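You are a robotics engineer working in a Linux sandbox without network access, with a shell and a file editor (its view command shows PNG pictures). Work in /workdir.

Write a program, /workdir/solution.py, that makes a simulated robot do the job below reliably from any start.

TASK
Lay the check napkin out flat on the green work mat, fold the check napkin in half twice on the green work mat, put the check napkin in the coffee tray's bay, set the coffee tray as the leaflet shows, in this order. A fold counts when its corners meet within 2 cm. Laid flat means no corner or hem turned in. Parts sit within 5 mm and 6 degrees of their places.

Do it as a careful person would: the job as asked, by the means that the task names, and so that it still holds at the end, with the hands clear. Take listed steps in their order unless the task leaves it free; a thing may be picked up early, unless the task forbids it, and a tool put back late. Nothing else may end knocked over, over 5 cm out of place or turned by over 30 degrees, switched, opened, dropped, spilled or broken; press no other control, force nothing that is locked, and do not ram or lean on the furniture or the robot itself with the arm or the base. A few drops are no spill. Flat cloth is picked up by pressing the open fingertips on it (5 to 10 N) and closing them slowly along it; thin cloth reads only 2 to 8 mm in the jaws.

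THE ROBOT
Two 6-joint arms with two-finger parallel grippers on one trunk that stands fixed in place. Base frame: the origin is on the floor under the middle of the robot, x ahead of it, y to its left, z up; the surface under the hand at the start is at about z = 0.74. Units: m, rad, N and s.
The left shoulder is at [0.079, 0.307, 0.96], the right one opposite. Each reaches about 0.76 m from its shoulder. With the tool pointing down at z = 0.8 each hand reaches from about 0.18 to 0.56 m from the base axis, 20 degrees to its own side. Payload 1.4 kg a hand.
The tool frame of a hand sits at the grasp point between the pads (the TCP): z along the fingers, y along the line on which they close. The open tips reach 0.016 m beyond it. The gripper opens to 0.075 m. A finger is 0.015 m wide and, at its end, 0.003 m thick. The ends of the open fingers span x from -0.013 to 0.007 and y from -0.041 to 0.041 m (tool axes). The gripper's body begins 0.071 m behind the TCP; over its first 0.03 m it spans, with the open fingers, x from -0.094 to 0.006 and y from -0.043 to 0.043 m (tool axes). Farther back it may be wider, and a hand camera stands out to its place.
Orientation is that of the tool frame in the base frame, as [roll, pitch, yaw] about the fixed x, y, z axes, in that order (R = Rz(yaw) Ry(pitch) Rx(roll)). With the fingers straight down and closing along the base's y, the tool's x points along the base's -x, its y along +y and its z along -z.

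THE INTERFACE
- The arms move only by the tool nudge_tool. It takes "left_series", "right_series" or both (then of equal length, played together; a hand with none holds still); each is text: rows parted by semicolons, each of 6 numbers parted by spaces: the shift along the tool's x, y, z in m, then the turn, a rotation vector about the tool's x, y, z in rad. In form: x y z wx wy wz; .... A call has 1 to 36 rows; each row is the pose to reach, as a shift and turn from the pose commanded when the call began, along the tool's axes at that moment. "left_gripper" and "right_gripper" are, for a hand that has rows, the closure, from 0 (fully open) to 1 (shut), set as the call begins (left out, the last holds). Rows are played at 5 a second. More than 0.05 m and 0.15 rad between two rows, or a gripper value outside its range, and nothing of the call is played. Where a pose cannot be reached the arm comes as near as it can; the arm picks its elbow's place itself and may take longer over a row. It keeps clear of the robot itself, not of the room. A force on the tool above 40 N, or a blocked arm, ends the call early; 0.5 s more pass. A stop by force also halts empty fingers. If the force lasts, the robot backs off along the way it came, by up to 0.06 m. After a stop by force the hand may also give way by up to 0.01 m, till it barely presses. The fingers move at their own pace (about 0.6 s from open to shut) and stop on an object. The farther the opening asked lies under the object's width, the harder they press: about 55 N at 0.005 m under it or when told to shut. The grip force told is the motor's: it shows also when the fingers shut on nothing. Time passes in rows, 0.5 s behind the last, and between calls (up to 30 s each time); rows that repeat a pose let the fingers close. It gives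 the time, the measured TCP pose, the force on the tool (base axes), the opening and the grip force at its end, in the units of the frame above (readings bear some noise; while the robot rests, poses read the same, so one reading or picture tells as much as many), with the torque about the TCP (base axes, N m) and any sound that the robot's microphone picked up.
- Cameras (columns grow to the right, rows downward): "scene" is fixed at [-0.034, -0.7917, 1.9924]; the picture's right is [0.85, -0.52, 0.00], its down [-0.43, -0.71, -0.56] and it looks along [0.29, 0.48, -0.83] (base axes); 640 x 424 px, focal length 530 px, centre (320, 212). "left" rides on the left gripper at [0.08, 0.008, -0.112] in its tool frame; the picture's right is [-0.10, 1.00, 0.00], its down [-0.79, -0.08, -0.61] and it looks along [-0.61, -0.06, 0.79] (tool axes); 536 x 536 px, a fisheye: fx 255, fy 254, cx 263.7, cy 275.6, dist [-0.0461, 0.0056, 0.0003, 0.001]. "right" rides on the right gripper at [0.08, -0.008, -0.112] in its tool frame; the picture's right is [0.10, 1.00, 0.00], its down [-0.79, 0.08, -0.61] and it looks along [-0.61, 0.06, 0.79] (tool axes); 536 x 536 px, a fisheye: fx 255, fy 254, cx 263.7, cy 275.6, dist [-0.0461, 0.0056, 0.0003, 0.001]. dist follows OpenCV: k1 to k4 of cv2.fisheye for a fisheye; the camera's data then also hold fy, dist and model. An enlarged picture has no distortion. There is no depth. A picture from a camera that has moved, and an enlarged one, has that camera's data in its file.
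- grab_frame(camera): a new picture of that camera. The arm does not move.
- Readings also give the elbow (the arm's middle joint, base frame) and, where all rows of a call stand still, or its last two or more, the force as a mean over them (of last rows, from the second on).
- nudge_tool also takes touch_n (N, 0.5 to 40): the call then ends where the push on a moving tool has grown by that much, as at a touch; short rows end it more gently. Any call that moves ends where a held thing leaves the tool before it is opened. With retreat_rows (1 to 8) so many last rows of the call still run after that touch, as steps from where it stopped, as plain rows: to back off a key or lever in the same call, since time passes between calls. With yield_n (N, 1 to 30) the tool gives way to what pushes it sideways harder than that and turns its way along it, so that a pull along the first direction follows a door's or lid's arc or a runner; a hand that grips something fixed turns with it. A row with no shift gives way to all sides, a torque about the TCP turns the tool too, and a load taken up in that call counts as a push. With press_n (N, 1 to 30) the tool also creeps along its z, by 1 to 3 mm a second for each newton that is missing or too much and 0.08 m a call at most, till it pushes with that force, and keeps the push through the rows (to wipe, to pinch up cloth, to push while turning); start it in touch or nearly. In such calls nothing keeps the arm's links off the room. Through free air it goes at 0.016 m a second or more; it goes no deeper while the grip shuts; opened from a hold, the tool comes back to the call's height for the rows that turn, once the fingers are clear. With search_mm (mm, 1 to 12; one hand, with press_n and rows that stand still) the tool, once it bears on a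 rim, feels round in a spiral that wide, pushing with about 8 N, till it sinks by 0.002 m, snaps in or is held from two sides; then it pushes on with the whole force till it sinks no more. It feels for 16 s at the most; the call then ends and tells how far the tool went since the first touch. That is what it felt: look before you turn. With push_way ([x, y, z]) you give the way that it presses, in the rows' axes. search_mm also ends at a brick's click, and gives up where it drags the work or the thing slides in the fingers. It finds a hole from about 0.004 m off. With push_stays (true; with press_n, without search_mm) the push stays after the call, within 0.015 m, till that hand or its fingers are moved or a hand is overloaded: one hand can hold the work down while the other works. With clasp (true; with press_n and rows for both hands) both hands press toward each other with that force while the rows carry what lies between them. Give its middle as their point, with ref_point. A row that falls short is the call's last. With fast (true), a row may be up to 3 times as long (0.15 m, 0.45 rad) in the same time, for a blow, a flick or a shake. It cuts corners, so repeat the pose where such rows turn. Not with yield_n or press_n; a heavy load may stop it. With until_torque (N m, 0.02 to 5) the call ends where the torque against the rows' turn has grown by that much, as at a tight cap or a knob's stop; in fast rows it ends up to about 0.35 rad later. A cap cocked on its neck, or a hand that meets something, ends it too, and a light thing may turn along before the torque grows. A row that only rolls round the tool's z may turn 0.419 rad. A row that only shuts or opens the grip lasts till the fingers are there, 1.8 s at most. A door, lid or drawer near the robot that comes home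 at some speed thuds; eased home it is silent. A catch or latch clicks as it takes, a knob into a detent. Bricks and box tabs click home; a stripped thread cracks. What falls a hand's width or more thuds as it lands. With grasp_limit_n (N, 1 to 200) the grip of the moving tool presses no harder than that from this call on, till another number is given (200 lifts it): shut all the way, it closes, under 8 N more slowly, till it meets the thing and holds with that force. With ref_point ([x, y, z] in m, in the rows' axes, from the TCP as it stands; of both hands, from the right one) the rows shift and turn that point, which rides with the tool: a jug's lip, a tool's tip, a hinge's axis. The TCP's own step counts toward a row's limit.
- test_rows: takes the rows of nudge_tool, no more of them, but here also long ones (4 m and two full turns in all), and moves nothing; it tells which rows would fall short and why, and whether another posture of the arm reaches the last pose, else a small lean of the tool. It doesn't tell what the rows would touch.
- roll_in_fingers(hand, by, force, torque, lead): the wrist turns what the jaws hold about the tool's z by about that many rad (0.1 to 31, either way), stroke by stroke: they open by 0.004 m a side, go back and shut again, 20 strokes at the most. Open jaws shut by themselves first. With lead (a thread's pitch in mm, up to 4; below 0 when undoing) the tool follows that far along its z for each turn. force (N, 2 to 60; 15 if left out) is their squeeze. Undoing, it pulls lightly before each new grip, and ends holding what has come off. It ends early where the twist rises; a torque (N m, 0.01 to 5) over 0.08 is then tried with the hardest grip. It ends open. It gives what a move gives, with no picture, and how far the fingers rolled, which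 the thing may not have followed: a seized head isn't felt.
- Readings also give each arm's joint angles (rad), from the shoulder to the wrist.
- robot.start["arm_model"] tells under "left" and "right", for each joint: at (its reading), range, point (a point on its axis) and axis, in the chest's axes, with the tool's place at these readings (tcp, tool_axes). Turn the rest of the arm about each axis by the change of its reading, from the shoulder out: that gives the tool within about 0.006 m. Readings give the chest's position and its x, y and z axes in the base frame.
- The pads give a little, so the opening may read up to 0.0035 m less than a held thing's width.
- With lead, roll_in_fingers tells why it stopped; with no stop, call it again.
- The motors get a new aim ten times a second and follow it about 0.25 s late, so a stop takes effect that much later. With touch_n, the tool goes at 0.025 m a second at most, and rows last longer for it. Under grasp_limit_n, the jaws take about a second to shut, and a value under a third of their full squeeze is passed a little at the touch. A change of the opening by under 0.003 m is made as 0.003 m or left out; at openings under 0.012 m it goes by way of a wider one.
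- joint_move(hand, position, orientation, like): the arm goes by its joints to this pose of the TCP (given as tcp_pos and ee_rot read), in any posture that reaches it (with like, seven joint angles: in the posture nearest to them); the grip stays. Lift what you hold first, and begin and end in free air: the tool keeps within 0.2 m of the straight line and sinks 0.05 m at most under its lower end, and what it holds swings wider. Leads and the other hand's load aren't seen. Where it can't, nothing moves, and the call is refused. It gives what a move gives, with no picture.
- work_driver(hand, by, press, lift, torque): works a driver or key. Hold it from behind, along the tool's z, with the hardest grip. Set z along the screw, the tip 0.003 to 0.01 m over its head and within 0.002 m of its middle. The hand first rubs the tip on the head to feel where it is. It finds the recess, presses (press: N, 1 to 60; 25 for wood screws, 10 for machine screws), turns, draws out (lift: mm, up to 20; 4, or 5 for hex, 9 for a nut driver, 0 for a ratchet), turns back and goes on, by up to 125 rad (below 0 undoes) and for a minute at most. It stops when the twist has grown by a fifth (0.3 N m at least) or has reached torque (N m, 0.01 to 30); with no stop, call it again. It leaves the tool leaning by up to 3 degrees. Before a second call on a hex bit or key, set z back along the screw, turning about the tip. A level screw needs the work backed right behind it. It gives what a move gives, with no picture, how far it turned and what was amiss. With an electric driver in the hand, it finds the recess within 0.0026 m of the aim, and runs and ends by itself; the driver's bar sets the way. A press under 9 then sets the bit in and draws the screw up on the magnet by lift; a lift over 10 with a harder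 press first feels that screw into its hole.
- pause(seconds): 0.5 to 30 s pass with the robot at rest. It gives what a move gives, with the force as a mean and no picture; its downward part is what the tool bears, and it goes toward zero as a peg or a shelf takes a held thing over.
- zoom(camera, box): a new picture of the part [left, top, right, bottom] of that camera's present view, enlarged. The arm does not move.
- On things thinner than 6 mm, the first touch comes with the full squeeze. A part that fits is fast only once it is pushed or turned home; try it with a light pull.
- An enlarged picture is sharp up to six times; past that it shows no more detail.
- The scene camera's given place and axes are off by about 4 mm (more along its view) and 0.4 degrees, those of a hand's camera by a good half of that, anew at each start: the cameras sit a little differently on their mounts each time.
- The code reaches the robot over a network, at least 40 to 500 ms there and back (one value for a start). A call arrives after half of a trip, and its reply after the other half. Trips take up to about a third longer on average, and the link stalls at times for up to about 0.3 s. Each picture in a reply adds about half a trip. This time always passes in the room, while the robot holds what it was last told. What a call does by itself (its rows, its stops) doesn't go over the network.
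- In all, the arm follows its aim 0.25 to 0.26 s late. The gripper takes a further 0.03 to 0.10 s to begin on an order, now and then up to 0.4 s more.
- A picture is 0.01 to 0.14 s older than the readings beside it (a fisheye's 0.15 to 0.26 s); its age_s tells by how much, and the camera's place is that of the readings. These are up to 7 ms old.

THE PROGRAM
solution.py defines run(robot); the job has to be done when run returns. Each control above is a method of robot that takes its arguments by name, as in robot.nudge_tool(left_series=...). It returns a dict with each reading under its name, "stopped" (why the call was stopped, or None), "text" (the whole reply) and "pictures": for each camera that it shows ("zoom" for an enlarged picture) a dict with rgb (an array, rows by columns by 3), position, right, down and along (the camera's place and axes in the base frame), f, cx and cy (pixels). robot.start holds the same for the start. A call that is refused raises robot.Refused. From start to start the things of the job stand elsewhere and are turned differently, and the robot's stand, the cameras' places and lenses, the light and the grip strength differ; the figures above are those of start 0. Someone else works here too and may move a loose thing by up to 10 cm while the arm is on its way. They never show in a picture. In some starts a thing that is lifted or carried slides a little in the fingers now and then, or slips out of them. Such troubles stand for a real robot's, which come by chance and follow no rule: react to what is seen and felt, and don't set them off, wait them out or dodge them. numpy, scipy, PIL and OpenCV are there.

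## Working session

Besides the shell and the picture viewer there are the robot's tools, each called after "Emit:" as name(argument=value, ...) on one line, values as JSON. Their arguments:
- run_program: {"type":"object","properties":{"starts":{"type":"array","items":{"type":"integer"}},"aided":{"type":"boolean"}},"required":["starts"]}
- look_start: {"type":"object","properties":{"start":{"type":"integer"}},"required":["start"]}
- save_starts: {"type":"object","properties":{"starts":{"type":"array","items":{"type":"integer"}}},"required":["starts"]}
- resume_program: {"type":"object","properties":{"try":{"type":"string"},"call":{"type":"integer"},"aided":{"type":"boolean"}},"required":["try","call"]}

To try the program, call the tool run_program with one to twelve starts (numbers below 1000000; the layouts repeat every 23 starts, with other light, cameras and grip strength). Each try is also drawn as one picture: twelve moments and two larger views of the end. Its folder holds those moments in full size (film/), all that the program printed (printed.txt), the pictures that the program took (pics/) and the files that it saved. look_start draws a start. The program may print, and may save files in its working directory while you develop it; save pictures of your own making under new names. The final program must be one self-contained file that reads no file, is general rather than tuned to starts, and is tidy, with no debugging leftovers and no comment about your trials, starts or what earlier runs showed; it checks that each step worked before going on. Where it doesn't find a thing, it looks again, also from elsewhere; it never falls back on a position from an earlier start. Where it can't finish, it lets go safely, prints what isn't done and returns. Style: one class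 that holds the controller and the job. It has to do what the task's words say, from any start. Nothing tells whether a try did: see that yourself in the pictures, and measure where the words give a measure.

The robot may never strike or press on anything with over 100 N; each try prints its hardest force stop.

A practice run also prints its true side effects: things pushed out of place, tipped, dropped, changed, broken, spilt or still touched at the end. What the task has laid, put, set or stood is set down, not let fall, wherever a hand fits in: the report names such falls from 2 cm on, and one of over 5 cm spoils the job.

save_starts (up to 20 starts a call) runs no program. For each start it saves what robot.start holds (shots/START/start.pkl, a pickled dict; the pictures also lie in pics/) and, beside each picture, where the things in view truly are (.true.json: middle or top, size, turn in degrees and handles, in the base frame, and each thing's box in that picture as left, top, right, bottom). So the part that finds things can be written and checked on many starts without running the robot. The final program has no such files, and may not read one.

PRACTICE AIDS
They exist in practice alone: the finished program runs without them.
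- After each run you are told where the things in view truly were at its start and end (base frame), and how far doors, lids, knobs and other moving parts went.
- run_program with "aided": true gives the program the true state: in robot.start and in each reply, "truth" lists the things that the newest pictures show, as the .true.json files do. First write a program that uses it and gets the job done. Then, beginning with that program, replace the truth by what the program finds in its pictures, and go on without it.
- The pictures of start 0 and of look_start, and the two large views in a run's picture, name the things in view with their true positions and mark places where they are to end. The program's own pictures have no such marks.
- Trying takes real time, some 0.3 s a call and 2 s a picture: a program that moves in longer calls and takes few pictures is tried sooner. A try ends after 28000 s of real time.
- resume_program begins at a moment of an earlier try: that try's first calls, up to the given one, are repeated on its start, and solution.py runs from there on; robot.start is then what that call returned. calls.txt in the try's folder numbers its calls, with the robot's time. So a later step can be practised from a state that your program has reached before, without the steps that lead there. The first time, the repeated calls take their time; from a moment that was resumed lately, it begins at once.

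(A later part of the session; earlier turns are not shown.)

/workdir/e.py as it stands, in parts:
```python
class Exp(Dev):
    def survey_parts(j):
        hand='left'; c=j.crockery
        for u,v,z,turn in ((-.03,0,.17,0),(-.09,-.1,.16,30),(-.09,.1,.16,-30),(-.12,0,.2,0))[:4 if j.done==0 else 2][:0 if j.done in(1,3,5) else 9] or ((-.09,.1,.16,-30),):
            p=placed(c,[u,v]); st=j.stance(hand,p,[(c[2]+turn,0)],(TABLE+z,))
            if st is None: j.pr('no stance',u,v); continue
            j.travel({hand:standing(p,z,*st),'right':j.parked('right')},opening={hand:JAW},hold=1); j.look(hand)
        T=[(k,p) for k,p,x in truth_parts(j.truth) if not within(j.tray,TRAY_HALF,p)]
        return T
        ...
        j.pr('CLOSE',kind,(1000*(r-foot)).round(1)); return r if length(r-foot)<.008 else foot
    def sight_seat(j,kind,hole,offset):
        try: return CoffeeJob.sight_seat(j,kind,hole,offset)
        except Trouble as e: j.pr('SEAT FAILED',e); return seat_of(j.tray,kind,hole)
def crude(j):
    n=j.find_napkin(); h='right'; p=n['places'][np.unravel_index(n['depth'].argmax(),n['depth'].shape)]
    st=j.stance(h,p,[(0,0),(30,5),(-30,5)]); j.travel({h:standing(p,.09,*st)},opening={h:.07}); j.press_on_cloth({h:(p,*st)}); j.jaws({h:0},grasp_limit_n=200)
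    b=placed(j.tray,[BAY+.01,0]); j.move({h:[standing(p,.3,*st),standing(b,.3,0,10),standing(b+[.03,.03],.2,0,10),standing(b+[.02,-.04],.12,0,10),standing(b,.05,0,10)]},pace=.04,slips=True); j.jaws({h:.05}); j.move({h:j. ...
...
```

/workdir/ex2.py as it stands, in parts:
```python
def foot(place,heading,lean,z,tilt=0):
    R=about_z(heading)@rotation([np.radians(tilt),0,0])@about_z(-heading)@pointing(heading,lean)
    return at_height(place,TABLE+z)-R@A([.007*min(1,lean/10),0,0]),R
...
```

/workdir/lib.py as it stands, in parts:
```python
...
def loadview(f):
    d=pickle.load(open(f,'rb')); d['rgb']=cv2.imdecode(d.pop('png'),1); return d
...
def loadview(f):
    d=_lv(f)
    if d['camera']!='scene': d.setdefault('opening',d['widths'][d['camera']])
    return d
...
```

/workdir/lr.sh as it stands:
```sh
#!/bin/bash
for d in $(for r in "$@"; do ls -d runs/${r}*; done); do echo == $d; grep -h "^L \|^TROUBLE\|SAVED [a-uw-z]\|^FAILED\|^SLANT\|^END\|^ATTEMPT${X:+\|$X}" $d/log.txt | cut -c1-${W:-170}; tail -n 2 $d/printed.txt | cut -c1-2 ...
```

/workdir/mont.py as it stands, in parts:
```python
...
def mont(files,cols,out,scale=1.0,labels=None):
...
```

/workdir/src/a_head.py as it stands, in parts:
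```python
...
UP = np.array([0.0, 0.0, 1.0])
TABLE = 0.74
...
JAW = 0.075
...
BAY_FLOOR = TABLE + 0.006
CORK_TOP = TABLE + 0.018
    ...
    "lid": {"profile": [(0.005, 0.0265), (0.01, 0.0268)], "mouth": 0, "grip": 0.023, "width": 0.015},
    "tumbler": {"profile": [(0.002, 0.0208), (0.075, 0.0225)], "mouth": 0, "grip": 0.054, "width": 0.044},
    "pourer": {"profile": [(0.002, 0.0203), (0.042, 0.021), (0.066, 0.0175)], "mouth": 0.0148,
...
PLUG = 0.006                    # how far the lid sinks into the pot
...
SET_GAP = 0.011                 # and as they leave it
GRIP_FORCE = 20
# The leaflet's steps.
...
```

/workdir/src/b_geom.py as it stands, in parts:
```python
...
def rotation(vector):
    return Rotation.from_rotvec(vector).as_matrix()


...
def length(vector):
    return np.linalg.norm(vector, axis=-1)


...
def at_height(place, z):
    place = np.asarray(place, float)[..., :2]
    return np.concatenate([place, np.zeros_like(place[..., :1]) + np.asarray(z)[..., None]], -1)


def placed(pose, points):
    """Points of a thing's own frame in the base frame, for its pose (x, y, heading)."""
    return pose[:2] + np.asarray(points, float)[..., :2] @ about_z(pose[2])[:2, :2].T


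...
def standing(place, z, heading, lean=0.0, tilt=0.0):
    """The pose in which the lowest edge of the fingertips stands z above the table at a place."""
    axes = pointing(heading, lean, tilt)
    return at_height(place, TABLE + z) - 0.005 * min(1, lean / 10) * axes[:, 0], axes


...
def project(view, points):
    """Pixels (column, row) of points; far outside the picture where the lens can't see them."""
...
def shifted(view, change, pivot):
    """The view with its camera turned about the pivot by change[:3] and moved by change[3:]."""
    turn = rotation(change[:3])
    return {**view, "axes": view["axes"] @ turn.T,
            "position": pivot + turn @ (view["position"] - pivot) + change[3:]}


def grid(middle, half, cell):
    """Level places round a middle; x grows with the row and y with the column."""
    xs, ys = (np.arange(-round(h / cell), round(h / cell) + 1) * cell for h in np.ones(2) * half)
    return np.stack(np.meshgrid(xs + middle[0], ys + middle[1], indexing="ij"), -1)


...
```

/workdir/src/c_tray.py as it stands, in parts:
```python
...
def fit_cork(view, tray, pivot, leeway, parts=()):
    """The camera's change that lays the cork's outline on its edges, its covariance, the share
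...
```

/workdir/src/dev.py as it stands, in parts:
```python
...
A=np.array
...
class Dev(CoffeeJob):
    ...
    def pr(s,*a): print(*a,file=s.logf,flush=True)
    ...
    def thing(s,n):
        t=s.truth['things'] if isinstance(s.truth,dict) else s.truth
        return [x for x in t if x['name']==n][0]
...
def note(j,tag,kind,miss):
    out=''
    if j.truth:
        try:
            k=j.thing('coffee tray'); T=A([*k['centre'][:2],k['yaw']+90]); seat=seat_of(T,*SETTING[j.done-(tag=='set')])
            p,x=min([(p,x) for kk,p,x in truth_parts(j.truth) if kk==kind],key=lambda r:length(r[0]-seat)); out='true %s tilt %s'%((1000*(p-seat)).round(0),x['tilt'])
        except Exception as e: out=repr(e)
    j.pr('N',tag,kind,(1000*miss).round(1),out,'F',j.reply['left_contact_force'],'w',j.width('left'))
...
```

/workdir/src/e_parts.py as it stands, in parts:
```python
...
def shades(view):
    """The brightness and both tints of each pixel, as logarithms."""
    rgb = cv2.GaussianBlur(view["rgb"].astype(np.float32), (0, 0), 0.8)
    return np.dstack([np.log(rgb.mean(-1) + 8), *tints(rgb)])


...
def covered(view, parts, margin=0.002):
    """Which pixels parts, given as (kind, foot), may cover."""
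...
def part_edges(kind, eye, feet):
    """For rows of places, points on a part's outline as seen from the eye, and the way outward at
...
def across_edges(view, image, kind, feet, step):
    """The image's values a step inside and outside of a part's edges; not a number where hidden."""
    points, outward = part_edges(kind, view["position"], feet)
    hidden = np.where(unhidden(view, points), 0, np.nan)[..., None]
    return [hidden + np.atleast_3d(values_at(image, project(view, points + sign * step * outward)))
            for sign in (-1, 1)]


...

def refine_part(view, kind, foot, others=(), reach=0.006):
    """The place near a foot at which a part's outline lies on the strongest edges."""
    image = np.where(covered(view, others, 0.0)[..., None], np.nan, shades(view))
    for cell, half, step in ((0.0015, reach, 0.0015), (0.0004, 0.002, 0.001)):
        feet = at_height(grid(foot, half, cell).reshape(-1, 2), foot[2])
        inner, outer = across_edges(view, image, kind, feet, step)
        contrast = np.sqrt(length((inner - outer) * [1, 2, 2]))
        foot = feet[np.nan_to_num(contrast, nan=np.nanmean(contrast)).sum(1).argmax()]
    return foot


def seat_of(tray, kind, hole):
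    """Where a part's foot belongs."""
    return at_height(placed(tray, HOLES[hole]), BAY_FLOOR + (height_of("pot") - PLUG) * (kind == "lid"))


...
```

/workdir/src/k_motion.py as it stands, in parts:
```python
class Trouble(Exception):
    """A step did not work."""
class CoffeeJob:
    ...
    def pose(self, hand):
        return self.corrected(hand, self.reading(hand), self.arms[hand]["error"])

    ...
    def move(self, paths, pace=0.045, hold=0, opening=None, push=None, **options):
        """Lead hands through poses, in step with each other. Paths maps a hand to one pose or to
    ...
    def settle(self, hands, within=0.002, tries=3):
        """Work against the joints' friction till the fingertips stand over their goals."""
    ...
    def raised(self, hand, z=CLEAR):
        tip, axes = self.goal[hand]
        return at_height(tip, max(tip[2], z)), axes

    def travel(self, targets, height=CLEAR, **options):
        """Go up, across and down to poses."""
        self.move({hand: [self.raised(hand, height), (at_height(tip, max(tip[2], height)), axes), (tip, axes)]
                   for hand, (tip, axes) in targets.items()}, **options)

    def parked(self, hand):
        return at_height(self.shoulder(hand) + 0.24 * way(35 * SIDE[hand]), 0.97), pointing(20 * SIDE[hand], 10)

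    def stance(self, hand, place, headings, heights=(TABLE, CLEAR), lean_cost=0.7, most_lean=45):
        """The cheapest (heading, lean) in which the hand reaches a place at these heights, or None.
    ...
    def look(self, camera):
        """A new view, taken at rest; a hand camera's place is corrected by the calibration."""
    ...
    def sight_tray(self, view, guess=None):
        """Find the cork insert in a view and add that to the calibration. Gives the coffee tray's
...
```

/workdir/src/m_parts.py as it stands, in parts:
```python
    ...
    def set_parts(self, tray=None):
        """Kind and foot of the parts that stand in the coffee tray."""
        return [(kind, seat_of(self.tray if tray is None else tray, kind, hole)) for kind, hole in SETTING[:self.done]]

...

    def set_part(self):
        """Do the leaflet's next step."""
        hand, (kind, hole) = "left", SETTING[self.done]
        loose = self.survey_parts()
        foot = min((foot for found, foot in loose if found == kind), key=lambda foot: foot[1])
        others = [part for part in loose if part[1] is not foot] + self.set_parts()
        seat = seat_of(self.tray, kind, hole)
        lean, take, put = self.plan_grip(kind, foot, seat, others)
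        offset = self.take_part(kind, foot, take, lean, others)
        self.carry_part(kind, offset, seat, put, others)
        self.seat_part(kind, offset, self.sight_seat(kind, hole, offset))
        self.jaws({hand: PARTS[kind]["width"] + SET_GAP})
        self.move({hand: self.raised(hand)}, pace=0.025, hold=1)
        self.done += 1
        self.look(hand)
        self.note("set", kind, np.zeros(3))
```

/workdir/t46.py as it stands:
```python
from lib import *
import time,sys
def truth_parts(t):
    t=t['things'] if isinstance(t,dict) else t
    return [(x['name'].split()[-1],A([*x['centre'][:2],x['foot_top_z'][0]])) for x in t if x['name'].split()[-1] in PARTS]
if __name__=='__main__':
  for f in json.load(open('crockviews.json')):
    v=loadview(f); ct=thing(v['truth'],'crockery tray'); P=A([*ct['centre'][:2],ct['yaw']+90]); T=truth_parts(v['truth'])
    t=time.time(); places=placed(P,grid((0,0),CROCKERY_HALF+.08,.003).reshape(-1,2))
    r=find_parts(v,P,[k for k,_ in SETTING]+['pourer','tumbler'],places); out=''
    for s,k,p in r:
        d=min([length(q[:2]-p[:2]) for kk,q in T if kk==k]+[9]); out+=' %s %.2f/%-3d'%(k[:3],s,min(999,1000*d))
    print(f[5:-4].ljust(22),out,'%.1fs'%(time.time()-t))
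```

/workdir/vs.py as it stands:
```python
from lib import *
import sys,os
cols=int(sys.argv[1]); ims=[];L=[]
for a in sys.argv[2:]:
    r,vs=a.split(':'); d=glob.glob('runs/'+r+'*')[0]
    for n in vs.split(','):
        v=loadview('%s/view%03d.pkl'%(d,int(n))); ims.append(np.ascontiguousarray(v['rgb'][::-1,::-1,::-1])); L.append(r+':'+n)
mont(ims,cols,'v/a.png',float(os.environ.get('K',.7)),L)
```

View /workdir/v/a.png

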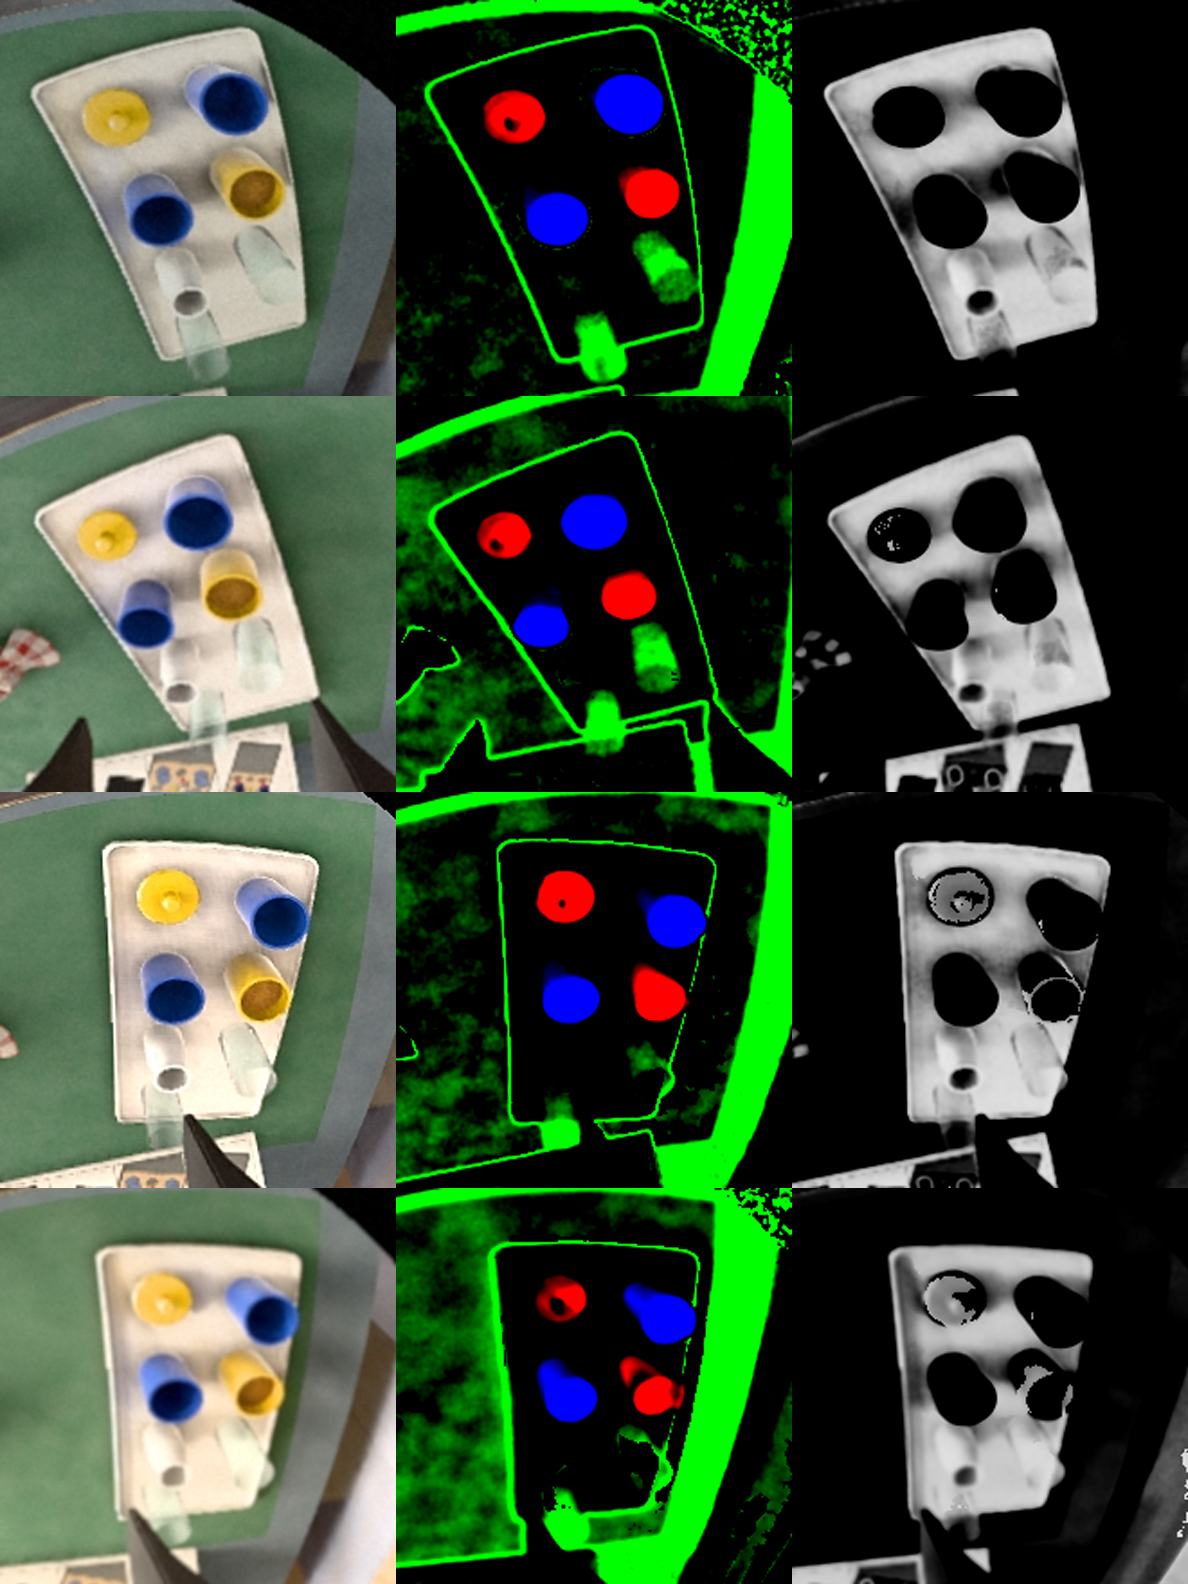

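```bash
cd /workdir && K=.66 python3 vs.py 4 091:13,14,15,16,17,18,21,22
```

```text
(no output)
```

View /workdir/v/a.png

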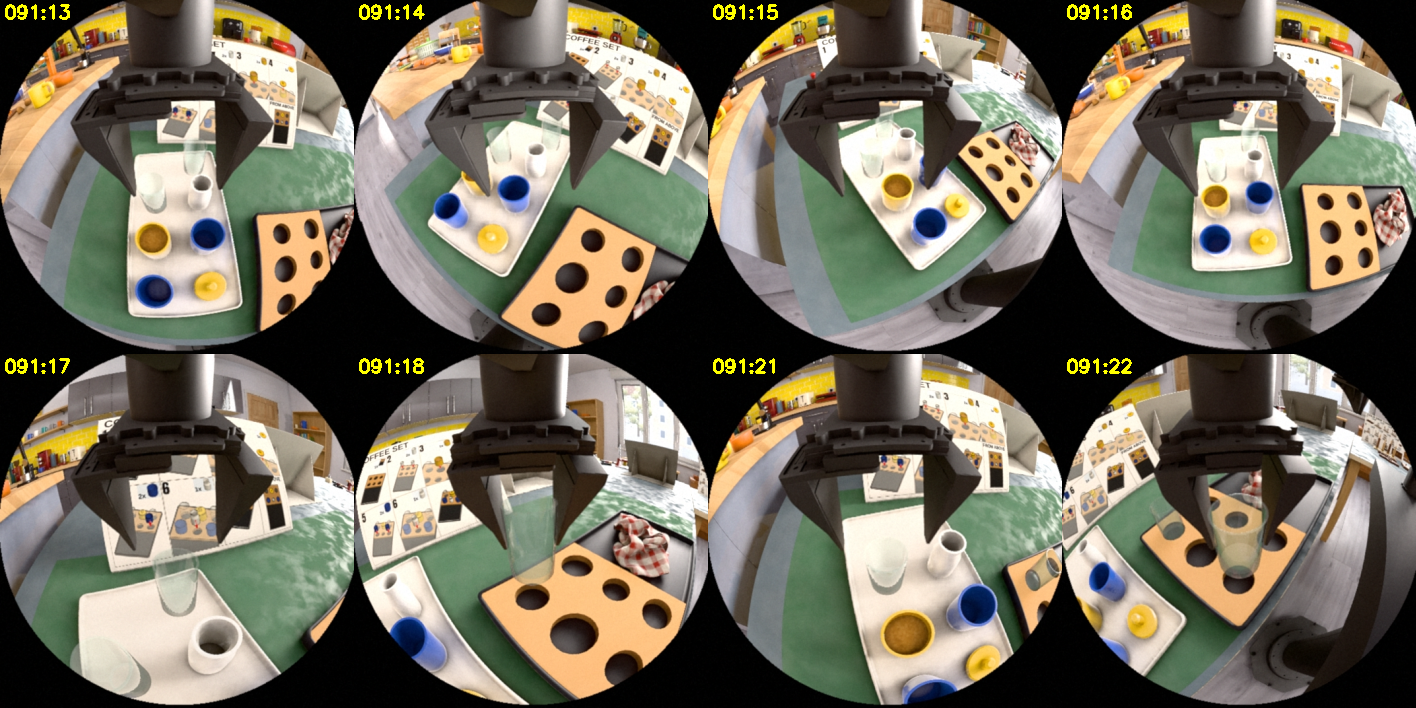

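```bash
cd /workdir && cat > t49.py <<'E'
from t46 import *
from scipy.optimize import minimize
def fit3(view,kind,foot,others=(),zs=np.arange(-.006,.0061,.001)):
    image=np.where(covered(view,others,0.0)[...,None],np.nan,shades(view)); out=[]
    ray=foot+.02*UP-view['position']; ray=ray/ray[2]
    for cell,half,step,Z in((.001,.005,.0012,zs[::3]),(.0004,.0016,.0008,None)):
        if Z is None: Z=np.arange(-.003,.0031,.0005)
        feet=(at_height(grid(foot,half,cell).reshape(-1,2),foot[2])+Z[:,None,None]*ray).reshape(-1,3)
        inner,outer=across_edges(view,image,kind,feet,step)
        c=np.sqrt(length((inner-outer)*[1,2,2])); sc=np.nan_to_num(c,nan=np.nanmean(c)).mean(1); foot=feet[sc.argmax()]
    return foot,sc.reshape(len(Z),-1).max(1)
if __name__=='__main__':
  ims=[]
  for a in sys.argv[1:]:
    r,vs=a.split(':'); d=glob.glob('runs/'+r+'*')[0]
    for n in vs.split(','):
        v=loadview('%s/view%03d.pkl'%(d,int(n))); tip,axes=v['hand']; T=truth_parts(v['truth'])
        kind,p=min(T,key=lambda t:length(t[1][:2]-tip[:2]))
        if v['by']=='sight_seat':
            k=thing(v['truth'],'coffee tray'); tray=A([*k['centre'][:2],k['yaw']+90])
            ch,_,share,miss=fit_cork(v,tray,tip,A([.012,.012,.03,.008,.008,.004]),T); v=shifted(v,ch,tip); print('cork',1000*ch[3:],share)
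        q,sc=fit3(v,kind,p,[t for t in T if t[1] is not p]); print(n,v['by'],kind,(1000*(q-p)).round(1),sc.round(3))
        im=cv2.resize(np.ascontiguousarray(v['rgb'][...,::-1]),None,fx=4,fy=4,interpolation=cv2.INTER_CUBIC)
        for u in (project(v,part_edges(kind,v['position'],q[None])[0][0])+.5)*4: cv2.circle(im,tuple(int(x) for x in u),1,(0,0,255),-1)
        c=(project(v,q+.03*UP)*4).astype(int); ims.append(im[max(c[1]-300,0):c[1]+300,c[0]-200:c[0]+200][::-1,::-1].copy())
  mont(ims,4,'v/a.png',.85,['']*30)
E
python3 t49.py 091:17,18,21,22
```

```text
17 take_part tumbler [0.8 4.2 1. ] [0.372 0.376 0.379 0.384 0.391 0.395 0.399 0.402 0.404 0.403 0.401 0.398 0.393]
cork [-4.2911  0.5664  1.146 ] 0.9786096256684492
18 sight_seat tumbler [-4.4  4.3  4.5] [0.476 0.479 0.483 0.485 0.483 0.481 0.478 0.477 0.476 0.473 0.469 0.468 0.466]
21 take_part tumbler [-0.9  1.5  1. ] [0.325 0.326 0.327 0.327 0.326 0.326 0.325 0.325 0.324 0.323 0.322 0.32  0.319]
cork [-2.7606  0.2431  2.3841] 0.9454545454545454
22 sight_seat tumbler [-2.1  4.   5. ] [0.647 0.645 0.655 0.66  0.661 0.66  0.656 0.653 0.65  0.648 0.648 0.647 0.647]
```

View /workdir/v/a.png

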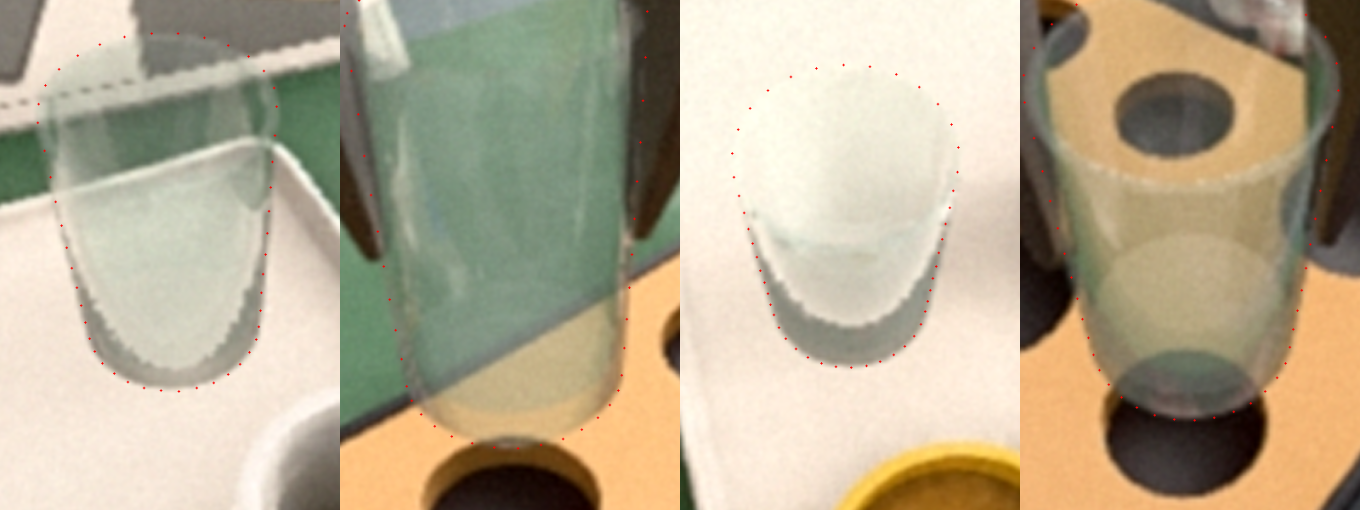

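```bash
cd /workdir && python3 - <<'E'
s=open('src/m_parts.py').read()
a=s.index('    def sight_seat'); b=s.index('    def set_part(self)')
s=s[:a]+'''    def sight_seat(self, kind, hole, offset, resting_at=None):
        """Where the left hand's camera sees the seat of the part in the jaws, and the way from the
        fingertips to the part's foot; that is measured anew if the foot rests at a known height."""
        view = self.look("left")
        tip, axes = view["hand"]
        parts = self.set_parts() + [(kind, tip + axes @ offset)]
        change, _, share, miss = fit_cork(view, self.tray, tip, np.array([0.012, 0.012, 0.03, 0.008, 0.008, 0.004]), parts)
        if share < 0.4 or miss > 0.5:
            raise Trouble("the coffee tray has moved")
        seat, turn = seat_of(self.tray, kind, hole), rotation(change[:3])
        seen = tip + (seat - change[3:] - tip) @ turn
        self.pr("SEAT", kind, "share %.2f miss %.2f" % (share, miss), (1000 * (seen - seat)).round(1), np.degrees(change[:3]).round(1))
        if resting_at:
            foot = at_height(tip + change[3:] + turn @ axes @ offset, resting_at)
            foot = refine_part(shifted(view, change, tip), kind, foot, upto=0.03)
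            self.pr("REST", (1000 * (foot - seat)).round(1), (1000 * ((foot - tip - change[3:]) @ turn @ axes - offset)).round(1))
            offset = (foot - tip - change[3:]) @ turn @ axes
        return seen, offset

    def seat_part(self, kind, hole, offset):
        """Lower the part in the jaws into its seat. Where it comes to bear on the rim, see by how
        much it is off and try again."""
        hand, depth = "left", PLUG if kind == "lid" else CORK_TOP - BAY_FLOOR
        axes = self.goal[hand][1]
        seat, offset = self.sight_seat(kind, hole, offset)

        def miss():
            tip, now = self.pose(hand)
            return tip + now @ offset - seat

        for _ in range(5):
            self.move({hand: (seat + (depth + 0.007) * UP - axes @ offset, axes)}, pace=0.015)
            self.settle([hand], within=0.0015, tries=2)
            self.move({hand: (seat + (depth + 0.002) * UP - axes @ offset, axes)})
            self.settle([hand], within=0.0008, tries=3)
            self.note("over", kind, miss())
            self.move({hand: (seat - 0.002 * UP - axes @ offset, axes)}, pace=0.004)
            self.note("down", kind, miss())
            if miss()[2] < 0.45 * depth:
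                return
            seat, offset = self.sight_seat(kind, hole, offset, seat_of(self.tray, kind, hole)[2] + depth)
            self.move({hand: self.raised(hand, self.pose(hand)[0][2] + 0.008)})
        raise Trouble(f"the {kind} doesn't go into its place")

'''+s[b:]
s=s.replace("self.seat_part(kind, offset, self.sight_seat(kind, hole, offset))","self.seat_part(kind, hole, offset)")
open('src/m_parts.py','w').write(s)
s=open('src/e_parts.py').read()
s=s.replace('''def refine_part(view, kind, foot, others=(), reach=0.006):
    """The place near a foot at which a part's outline lies on the strongest edges."""
''','''def refine_part(view, kind, foot, others=(), reach=0.006, upto=0.1):
    """The place near a foot at which a part's outline, up to a height, lies on the strongest edges."""
    low = part_edges(kind, view["position"], foot[None])[0][0, :, 2] < foot[2] + upto
''').replace("contrast = np.sqrt(length((inner - outer) * [1, 2, 2]))","contrast = np.sqrt(length((inner - outer)[:, low] * [1, 2, 2]))")
open('src/e_parts.py','w').write(s)
s=open('src/a_head.py').read()
s=s.replace("GRIP_FORCE = 20","GRIP_FORCE = 35").replace('"grip": 0.054','"grip": 0.045')
open('src/a_head.py','w').write(s)
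s=open('e.py').read()
a=s.index("        for u,v,z,turn"); b=s.index("        T=[")
s=s[:a]+'''        for u,v,z,turn in ((-.03,0,.17,0),(-.09,-.1,.17,25))[:2 if j.done in(0,2,6) else 1]:
            p=placed(c,[u,v]); st=j.stance(hand,p,[(c[2]+turn,0)],(TABLE+z,))
            if st is None: j.pr('no stance',u,v); continue
            j.travel({hand:standing(p,z,*st),'right':j.parked('right')},opening={hand:JAW},hold=1); j.sight_tray(j.look(hand))
'''+s[b:]
a=s.index("    def sight_seat"); b=s.index("def crude")
s=s[:a]+s[b:]
open('e.py','w').write(s)
E
cat ex.py e.py > e10.py; ./mk.sh e10.py
```

```text
(no output)
```

Emit:
run_program(starts=[3,6,10,12,17], aided=true)

```text
start 3: the program ran to its end; ended at 157 s after 91 calls; force stops 0; side effects: ct glass1 is still touched; picture: runs/092_start3/film.png
truly, at the start (base frame, m): check napkin middle [0.425, 0.035, 0.762], its own corners [[0.462, 0.161, 0.741], [0.439, 0.046, 0.74], [0.321, -0.051, 0.747], [0.468, 0.016, 0.775]], 21% lying open; green work mat top [0.47, 0.05, 0.74], turned 0.0 degrees; coffee tray's bay top [0.346, -0.141, 0.746], turned -94.0 degrees; coffee tray middle [0.441, -0.147, 0.75], turned -94.0 degrees; blue coffee beaker middle [0.29, 0.402, 0.771], turned -78.0 degrees; blue coffee beaker middle [0.391, 0.337, 0.771], turned -78.0 degrees; cream pourer middle [0.474, 0.356, 0.778], turned -78.0 degrees; small tumbler middle [0.456, 0.439, 0.782], turned -78.0 degrees; small tumbler middle [0.557, 0.374, 0.782], turned -78.0 degrees; yellow sugar pot middle [0.373, 0.42, 0.77], turned -78.0 degrees; sugar pot lid middle [0.308, 0.319, 0.759], turned -78.0 degrees; crockery tray middle [0.423, 0.388, 0.746], turned -78.0 degrees
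truly, at the end (base frame, m): check napkin middle [0.363, -0.07, 0.768], its own corners [[0.312, -0.088, 0.746], [0.366, 0.027, 0.768], [0.332, 0.006, 0.747], [0.468, -0.064, 0.767]], 17% lying open; green work mat top [0.47, 0.05, 0.74], turned 0.0 degrees; coffee tray's bay top [0.35, -0.078, 0.746], turned 0.0 degrees; coffee tray middle [0.351, 0.017, 0.75], turned 0.0 degrees; blue coffee beaker middle [0.29, 0.402, 0.771], turned -78.0 degrees; blue coffee beaker middle [0.391, 0.337, 0.771], turned -78.0 degrees; cream pourer middle [0.474, 0.356, 0.778], turned -78.0 degrees; small tumbler middle [0.456, 0.439, 0.782], turned -78.0 degrees; small tumbler middle [0.433, 0.164, 0.796], turned -87.0 degrees; yellow sugar pot middle [0.373, 0.42, 0.77], turned -78.0 degrees; sugar pot lid middle [0.308, 0.319, 0.759], turned -78.0 degrees; crockery tray middle [0.423, 0.388, 0.746], turned -78.0 degrees; coffee tray leaflet middle [0.8, 0.215, 0.873], turned -88.0 degrees

start 6: the program ran to its end; ended at 140 s after 101 calls; force stops 0; side effects: ct glass1 is still touched; picture: runs/092_start6/film.png
truly, at the start (base frame, m): check napkin middle [0.481, -0.065, 0.763], its own corners [[0.52, 0.063, 0.743], [0.489, -0.054, 0.74], [0.372, -0.16, 0.741], [0.527, -0.074, 0.751]], 20% lying open; green work mat top [0.52, -0.05, 0.74], turned 0.0 degrees; coffee tray's bay top [0.478, -0.372, 0.746], turned -104.0 degrees; coffee tray middle [0.57, -0.395, 0.75], turned -104.0 degrees; blue coffee beaker middle [0.364, 0.262, 0.771], turned -82.0 degrees; blue coffee beaker middle [0.459, 0.189, 0.771], turned -82.0 degrees; cream pourer middle [0.543, 0.2, 0.778], turned -82.0 degrees; small tumbler middle [0.532, 0.285, 0.782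], turned -82.0 degrees; small tumbler middle [0.628, 0.212, 0.782], turned -82.0 degrees; yellow sugar pot middle [0.448, 0.273, 0.77], turned -82.0 degrees; sugar pot lid middle [0.375, 0.178, 0.759], turned -82.0 degrees; crockery tray middle [0.496, 0.237, 0.746], turned -82.0 degrees
truly, at the end (base frame, m): check napkin middle [0.401, -0.21, 0.763], its own corners [[0.364, -0.247, 0.746], [0.392, -0.15, 0.747], [0.45, -0.313, 0.747], [0.384, -0.186, 0.796]], 21% lying open; green work mat top [0.52, -0.05, 0.74], turned 0.0 degrees; coffee tray's bay top [0.391, -0.222, 0.746], turned 0.0 degrees; coffee tray middle [0.391, -0.127, 0.75], turned 0.0 degrees; blue coffee beaker middle [0.364, 0.262, 0.771], turned -82.0 degrees; blue coffee beaker middle [0.459, 0.189, 0.771], turned -82.0 degrees; cream pourer middle [0.543, 0.2, 0.778], turned -82.0 degrees; small tumbler middle [0.532, 0.285, 0.782], turned -82.0 degrees; small tumbler middle [0.485, 0.015, 0.796], turned -106.0 degrees; yellow sugar pot middle [0.448, 0.273, 0.77], turned -82.0 degrees; crockery tray middle [0.496, 0.237, 0.746], turned -82.0 degrees; coffee tray leaflet middle [0.819, 0.102, 0.873], turned -88.0 degrees

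start 10: the program ran to its end; ended at 108 s after 65 calls; force stops 0; side effects: ct glass1 is still touched; picture: runs/092_start10/film.png
truly, at the start (base frame, m): check napkin middle [0.531, 0.085, 0.763], its own corners [[0.57, 0.213, 0.743], [0.539, 0.096, 0.74], [0.422, -0.01, 0.741], [0.577, 0.076, 0.751]], 20% lying open; green work mat top [0.57, 0.1, 0.74], turned 0.0 degrees; coffee tray's bay top [0.458, -0.276, 0.746], turned -84.0 degrees; coffee tray middle [0.552, -0.266, 0.75], turned -84.0 degrees; blue coffee beaker middle [0.413, 0.469, 0.771], turned -95.0 degrees; blue coffee beaker middle [0.49, 0.377, 0.771], turned -95.0 degrees; cream pourer middle [0.575, 0.37, 0.778], turned -95.0 degrees; small tumbler middle [0.582, 0.455, 0.782], turned -95.0 degrees; small tumbler middle [0.659, 0.363, 0.782], turned -95.0 degrees; yellow sugar pot middle [0.497, 0.462, 0.77], turned -95.0 degrees; sugar pot lid middle [0.405, 0.385, 0.759], turned -95.0 degrees; crockery tray middle [0.536, 0.416, 0.746], turned -95.0 degrees
truly, at the end (base frame, m): check napkin middle [0.428, -0.097, 0.767], its own corners [[0.322, -0.069, 0.748], [0.408, -0.079, 0.746], [0.432, -0.19, 0.746], [0.442, -0.061, 0.782]], 16% lying open; green work mat top [0.57, 0.1, 0.74], turned 0.0 degrees; coffee tray's bay top [0.426, -0.111, 0.746], turned -5.0 degrees; coffee tray middle [0.433, -0.016, 0.75], turned -5.0 degrees; blue coffee beaker middle [0.413, 0.469, 0.771], turned -95.0 degrees; blue coffee beaker middle [0.49, 0.377, 0.771], turned -95.0 degrees; cream pourer middle [0.565, 0.365, 0.778], turned -107.0 degrees; small tumbler middle [0.582, 0.455, 0.782], turned -95.0 degrees; small tumbler middle [0.517, 0.2, 0.801],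 turned -119.0 degrees; yellow sugar pot middle [0.497, 0.462, 0.77], turned -95.0 degrees; sugar pot lid middle [0.405, 0.385, 0.759], turned -95.0 degrees; crockery tray middle [0.536, 0.416, 0.746], turned -95.0 degrees; coffee tray leaflet middle [0.875, 0.267, 0.873], turned -92.0 degrees

start 12: the program ran to its end; ended at 63 s after 32 calls; force stops 0; side effects: none; picture: runs/092_start12/film.png
truly, at the start (base frame, m): check napkin middle [0.377, 0.035, 0.762], its own corners [[0.417, 0.16, 0.743], [0.388, 0.046, 0.74], [0.271, -0.059, 0.743], [0.425, 0.03, 0.768]], 21% lying open; green work mat top [0.42, 0.05, 0.74], turned 0.0 degrees; coffee tray's bay top [0.32, -0.197, 0.746], turned -89.0 degrees; coffee tray middle [0.415, -0.196, 0.75], turned -89.0 degrees; blue coffee beaker middle [0.261, 0.419, 0.771], turned -89.0 degrees; blue coffee beaker middle [0.347, 0.335, 0.771], turned -89.0 degrees; cream pourer middle [0.432, 0.337, 0.778], turned -89.0 degrees; small tumbler middle [0.431, 0.422, 0.782], turned -89.0 degrees; small tumbler middle [0.517, 0.338, 0.782], turned -89.0 degrees; yellow sugar pot middle [0.346, 0.42, 0.77], turned -89.0 degrees; sugar pot lid middle [0.262, 0.334, 0.759], turned -89.0 degrees; crockery tray middle [0.389, 0.379, 0.746], turned -89.0 degrees
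truly, at the end (base frame, m): check napkin middle [0.349, -0.468, 0.763], its own corners [[0.434, -0.426, 0.748], [0.383, -0.479, 0.75], [0.374, -0.398, 0.747], [0.376, -0.549, 0.754]], 16% lying open; green work mat top [0.42, 0.05, 0.74], turned 0.0 degrees; coffee tray's bay top [0.348, -0.45, 0.746], turned -90.0 degrees; coffee tray middle [0.443, -0.449, 0.75], turned -90.0 degrees; blue coffee beaker middle [0.261, 0.419, 0.771], turned -89.0 degrees; blue coffee beaker middle [0.347, 0.335, 0.771], turned -89.0 degrees; cream pourer middle [0.432, 0.337, 0.778], turned -89.0 degrees; small tumbler middle [0.431, 0.422, 0.782], turned -89.0 degrees; small tumbler middle [0.517, 0.338, 0.782], turned -89.0 degrees; yellow sugar pot middle [0.346, 0.42, 0.77], turned -89.0 degrees; sugar pot lid middle [0.262, 0.334, 0.759], turned -89.0 degrees; crockery tray middle [0.389, 0.379, 0.746], turned -89.0 degrees

start 17: the program ran to its end; ended at 346 s after 260 calls; force stops 0; side effects: none; picture: runs/092_start17/film.png
truly, at the start (base frame, m): check napkin middle [0.47, -0.014, 0.759], its own corners [[0.5, 0.118, 0.741], [0.49, -0.004, 0.74], [0.372, -0.095, 0.749], [0.499, -0.02, 0.778]], 22% lying open; green work mat top [0.52, 0.0, 0.74], turned 0.0 degrees; coffee tray's bay top [0.519, -0.213, 0.746], turned -89.0 degrees; coffee tray middle [0.614, -0.212, 0.75], turned -89.0 degrees; blue coffee beaker middle [0.322, 0.309, 0.771], turned -86.0 degrees; blue coffee beaker middle [0.412, 0.23, 0.771], turned -86.0 degrees; cream pourer middle [0.497, 0.235, 0.778], turned -86.0 degrees; small tumbler middle [0.491, 0.32, 0.782], turned -86.0 degrees; small tumbler middle [0.581, 0.24, 0.782], turned -86.0 degrees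; yellow sugar pot middle [0.407, 0.315, 0.77], turned -86.0 degrees; sugar pot lid middle [0.327, 0.225, 0.759], turned -86.0 degrees; crockery tray middle [0.452, 0.275, 0.746], turned -86.0 degrees
truly, at the end (base frame, m): check napkin middle [0.521, -0.222, 0.765], its own corners [[0.505, -0.105, 0.759], [0.545, -0.217, 0.748], [0.599, -0.206, 0.747], [0.512, -0.261, 0.777]], 19% lying open; green work mat top [0.52, 0.0, 0.74], turned 0.0 degrees; coffee tray's bay top [0.521, -0.213, 0.746], turned -88.0 degrees; coffee tray middle [0.616, -0.209, 0.75], turned -88.0 degrees; blue coffee beaker middle [0.679, -0.133, 0.772], turned 134.0 degrees; blue coffee beaker middle [0.683, -0.282, 0.772], turned 160.0 degrees; cream pourer middle [0.681, -0.207, 0.779], turned 112.0 degrees; small tumbler middle [0.768, -0.129, 0.783], turned 143.0 degrees; small tumbler middle [0.773, -0.279, 0.783], turned 164.0 degrees; yellow sugar pot middle [0.771, -0.204, 0.771], turned 90.0 degrees; sugar pot lid middle [0.77, -0.204, 0.803], turned -162.0 degrees; crockery tray middle [0.452, 0.275, 0.746], turned -86.0 degrees
```

```bash
cd /workdir; X='^N down\|^N over\|^REST\|FAILED\|^no st\|Error\|Trouble' W=110 ./lr.sh 092 | grep -v ^SAVED | sed 's/ F \[/ F[/; s/ w .*//; s/  */ /g'
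```

```text
== runs/092_start10
END Traceback (most recent call last):
 raise Trouble("the coffee tray has moved")
<run_path>.Trouble: the coffee tray has moved
== runs/092_start12
END ^^^^^^^^^^^^^
 raise LinAlgError("Matrix is not positive definite")
numpy.linalg.LinAlgError: Matrix is not positive definite
== runs/092_start17
N over tumbler [-2. 1.4 11.4] true [-1. -0. 11.] tilt 1 F[1.0, -0.8, -1.3]
N down tumbler [-1. 0.3 -1.6] true [-0. -1. 0.] tilt 0 F[-0.2, 0.5, 3.6]
N over tumbler [-0.3 -0.6 13.2] true [ 1. -1. 12.] tilt 0 F[0.7, -0.2, -0.7]
N down tumbler [-0.2 -0.7 0.8] true [ 1. -1. 0.] tilt 1 F[1.2, -0.1, 4.5]
N over pot [ 0. -0.8 14.4] true [-0. -1. 13.] tilt 0 F[-0.9, 1.0, -1.4]
N down pot [-0.1 -0. 0.1] true [-0. 0. 0.] tilt 1 F[0.4, -0.2, 4.2]
N over lid [-0.5 1.1 7.4] true [-1. 0. 5.] tilt 1 F[-0.4, 0.7, -1.6]
N down lid [ 1. -0.4 0.6] true [ 1. -1. -1.] tilt 0 F[-0.7, 0.8, -0.3]
N over beaker [-0.3 0.4 14.5] true [-1. -2. 14.] tilt 1 F[0.5, 0.0, -0.9]
N down beaker [-0.1 0.5 -0.3] true [ 0. -1. 0.] tilt 1 F[-0.6, 0.2, 4.0]
N over beaker [ 0.1 0.3 13.5] true [ 0. 0. 11.] tilt 1 F[1.2, -1.4, -0.4]
N down beaker [-0. 0.2 1. ] true [0. 0. 0.] tilt 1 F[-0.5, 1.4, 4.5]
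N over pourer [ 0.8 -0.6 13.1] true [ 0. 0. 11.] tilt 1 F[1.9, -2.3, -0.5]
N down pourer [ 0.1 -0.5 0.9] true [-1. 0. 0.] tilt 1 F[0.4, 0.2, 5.5]
== runs/092_start3
N over tumbler [-3.9 1. 13. ] true [-3. 0. 13.] tilt 1 F[-1.3, 1.5, -1.4]
N down tumbler [ 2.8 -1.4 9.2] true [ 3. -2. 11.] tilt 1 F[0.2, 1.4, 8.4]
REST [-2.5 1. 12. ] [ 5.8 0.6 -2.4]
N over tumbler [-0.3 -0. 13.5] true [ 6. -3. 12.] tilt 1 F[-0.8, 0.4, 1.1]
N down tumbler [ 0.2 -0.4 12.2] true [ 6. -3. 11.] tilt 1 F[-0.2, 1.1, 11.4]
REST [-2.2 1.3 12. ] [3. 0.5 0. ]
N over tumbler [-0.8 -0.3 13.5] true [ 8. -5. 11.] tilt 1 F[-2.4, 0.7, 0.1]
N down tumbler [-0.5 -0.8 12. ] true [ 8. -5. 11.] tilt 1 F[-0.8, 1.4, 11.7]
REST [-2.3 1.1 12. ] [ 1.9 0.9 -0.4]
N over tumbler [ 0.9 -0.4 13.9] true [11. -7. 11.] tilt 1 F[2.4, 0.5, -0.5]
N down tumbler [ 1.7 -0.9 12.1] true [11. -8. 12.] tilt 0 F[-0.4, 0.9, 9.8]
REST [-2.2 1.2 12. ] [ 4.4 1.6 -0.6]
N over tumbler [-0.3 -0.3 14.2] true [ 13. -10. 12.] tilt 0 F[3.4, -1.2, 1.6]
N down tumbler [-0.3 -0.2 12.2] true [ 13. -10. 12.] tilt 0 F[-1.1, 0.5, 9.3]
REST [-2.4 1.1 12. ] [ 2.1 0.4 -0.2]
END Traceback (most recent call last):
 raise Trouble(f"the {kind} doesn't go into its place")
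<run_path>.Trouble: the tumbler doesn't go into its place
== runs/092_start6
N over tumbler [-0.7 0.9 14.3] true [ 0. 1. 14.] tilt 0 F[-1.8, 1.2, -0.6]
N down tumbler [ 3.7 -2.8 9.9] true [ 4. -2. 11.] tilt 1 F[-1.3, 0.9, 8.2]
REST [-2.5 2.5 12. ] [ 7.8 2.9 -3.8]
N over tumbler [-0.7 0.4 13.8] true [ 7. -4. 12.] tilt 0 F[0.4, -1.4, 1.3]
N down tumbler [ 2.2 -1.6 11.9] true [10. -5. 12.] tilt 1 F[-1.8, 2.4, 7.7]
REST [-2.8 2.1 12. ] [ 5.6 -1.3 -1.9]
N over tumbler [-0.2 -0.1 13.7] true [12. -8. 12.] tilt 0 F[-1.6, 0.6, 0.2]
N down tumbler [ 4.1 -2.1 11.9] true [ 15. -11. 12.] tilt 0 F[-0.2, 0.6, 10.0]
REST [-2.4 1.9 12. ] [ 6.7 1.3 -3.5]
N over tumbler [ 0.8 -1.6 14.6] true [ 20. -13. 12.] tilt 0 F[0.3, -0.8, -0.9]
N down tumbler [ 3.1 -3.1 11.9] true [ 22. -14. 12.] tilt 0 F[-0.7, 0.5, 8.1]
REST [-2.4 1.9 12. ] [ 6.7 -0.1 -3.5]
N over tumbler [-2. 0.7 14.3] true [ 23. -16. 12.] tilt 1 F[-1.5, 1.0, 0.2]
N down tumbler [ 1.7 -2.4 12.1] true [ 24. -16. 12.] tilt 0 F[-1.7, 1.3, 6.3]
REST [-2.2 1.7 12. ] [ 1.3 0.9 -0.5]
END Traceback (most recent call last):
 raise Trouble(f"the {kind} doesn't go into its place")
<run_path>.Trouble: the tumbler doesn't go into its place
```

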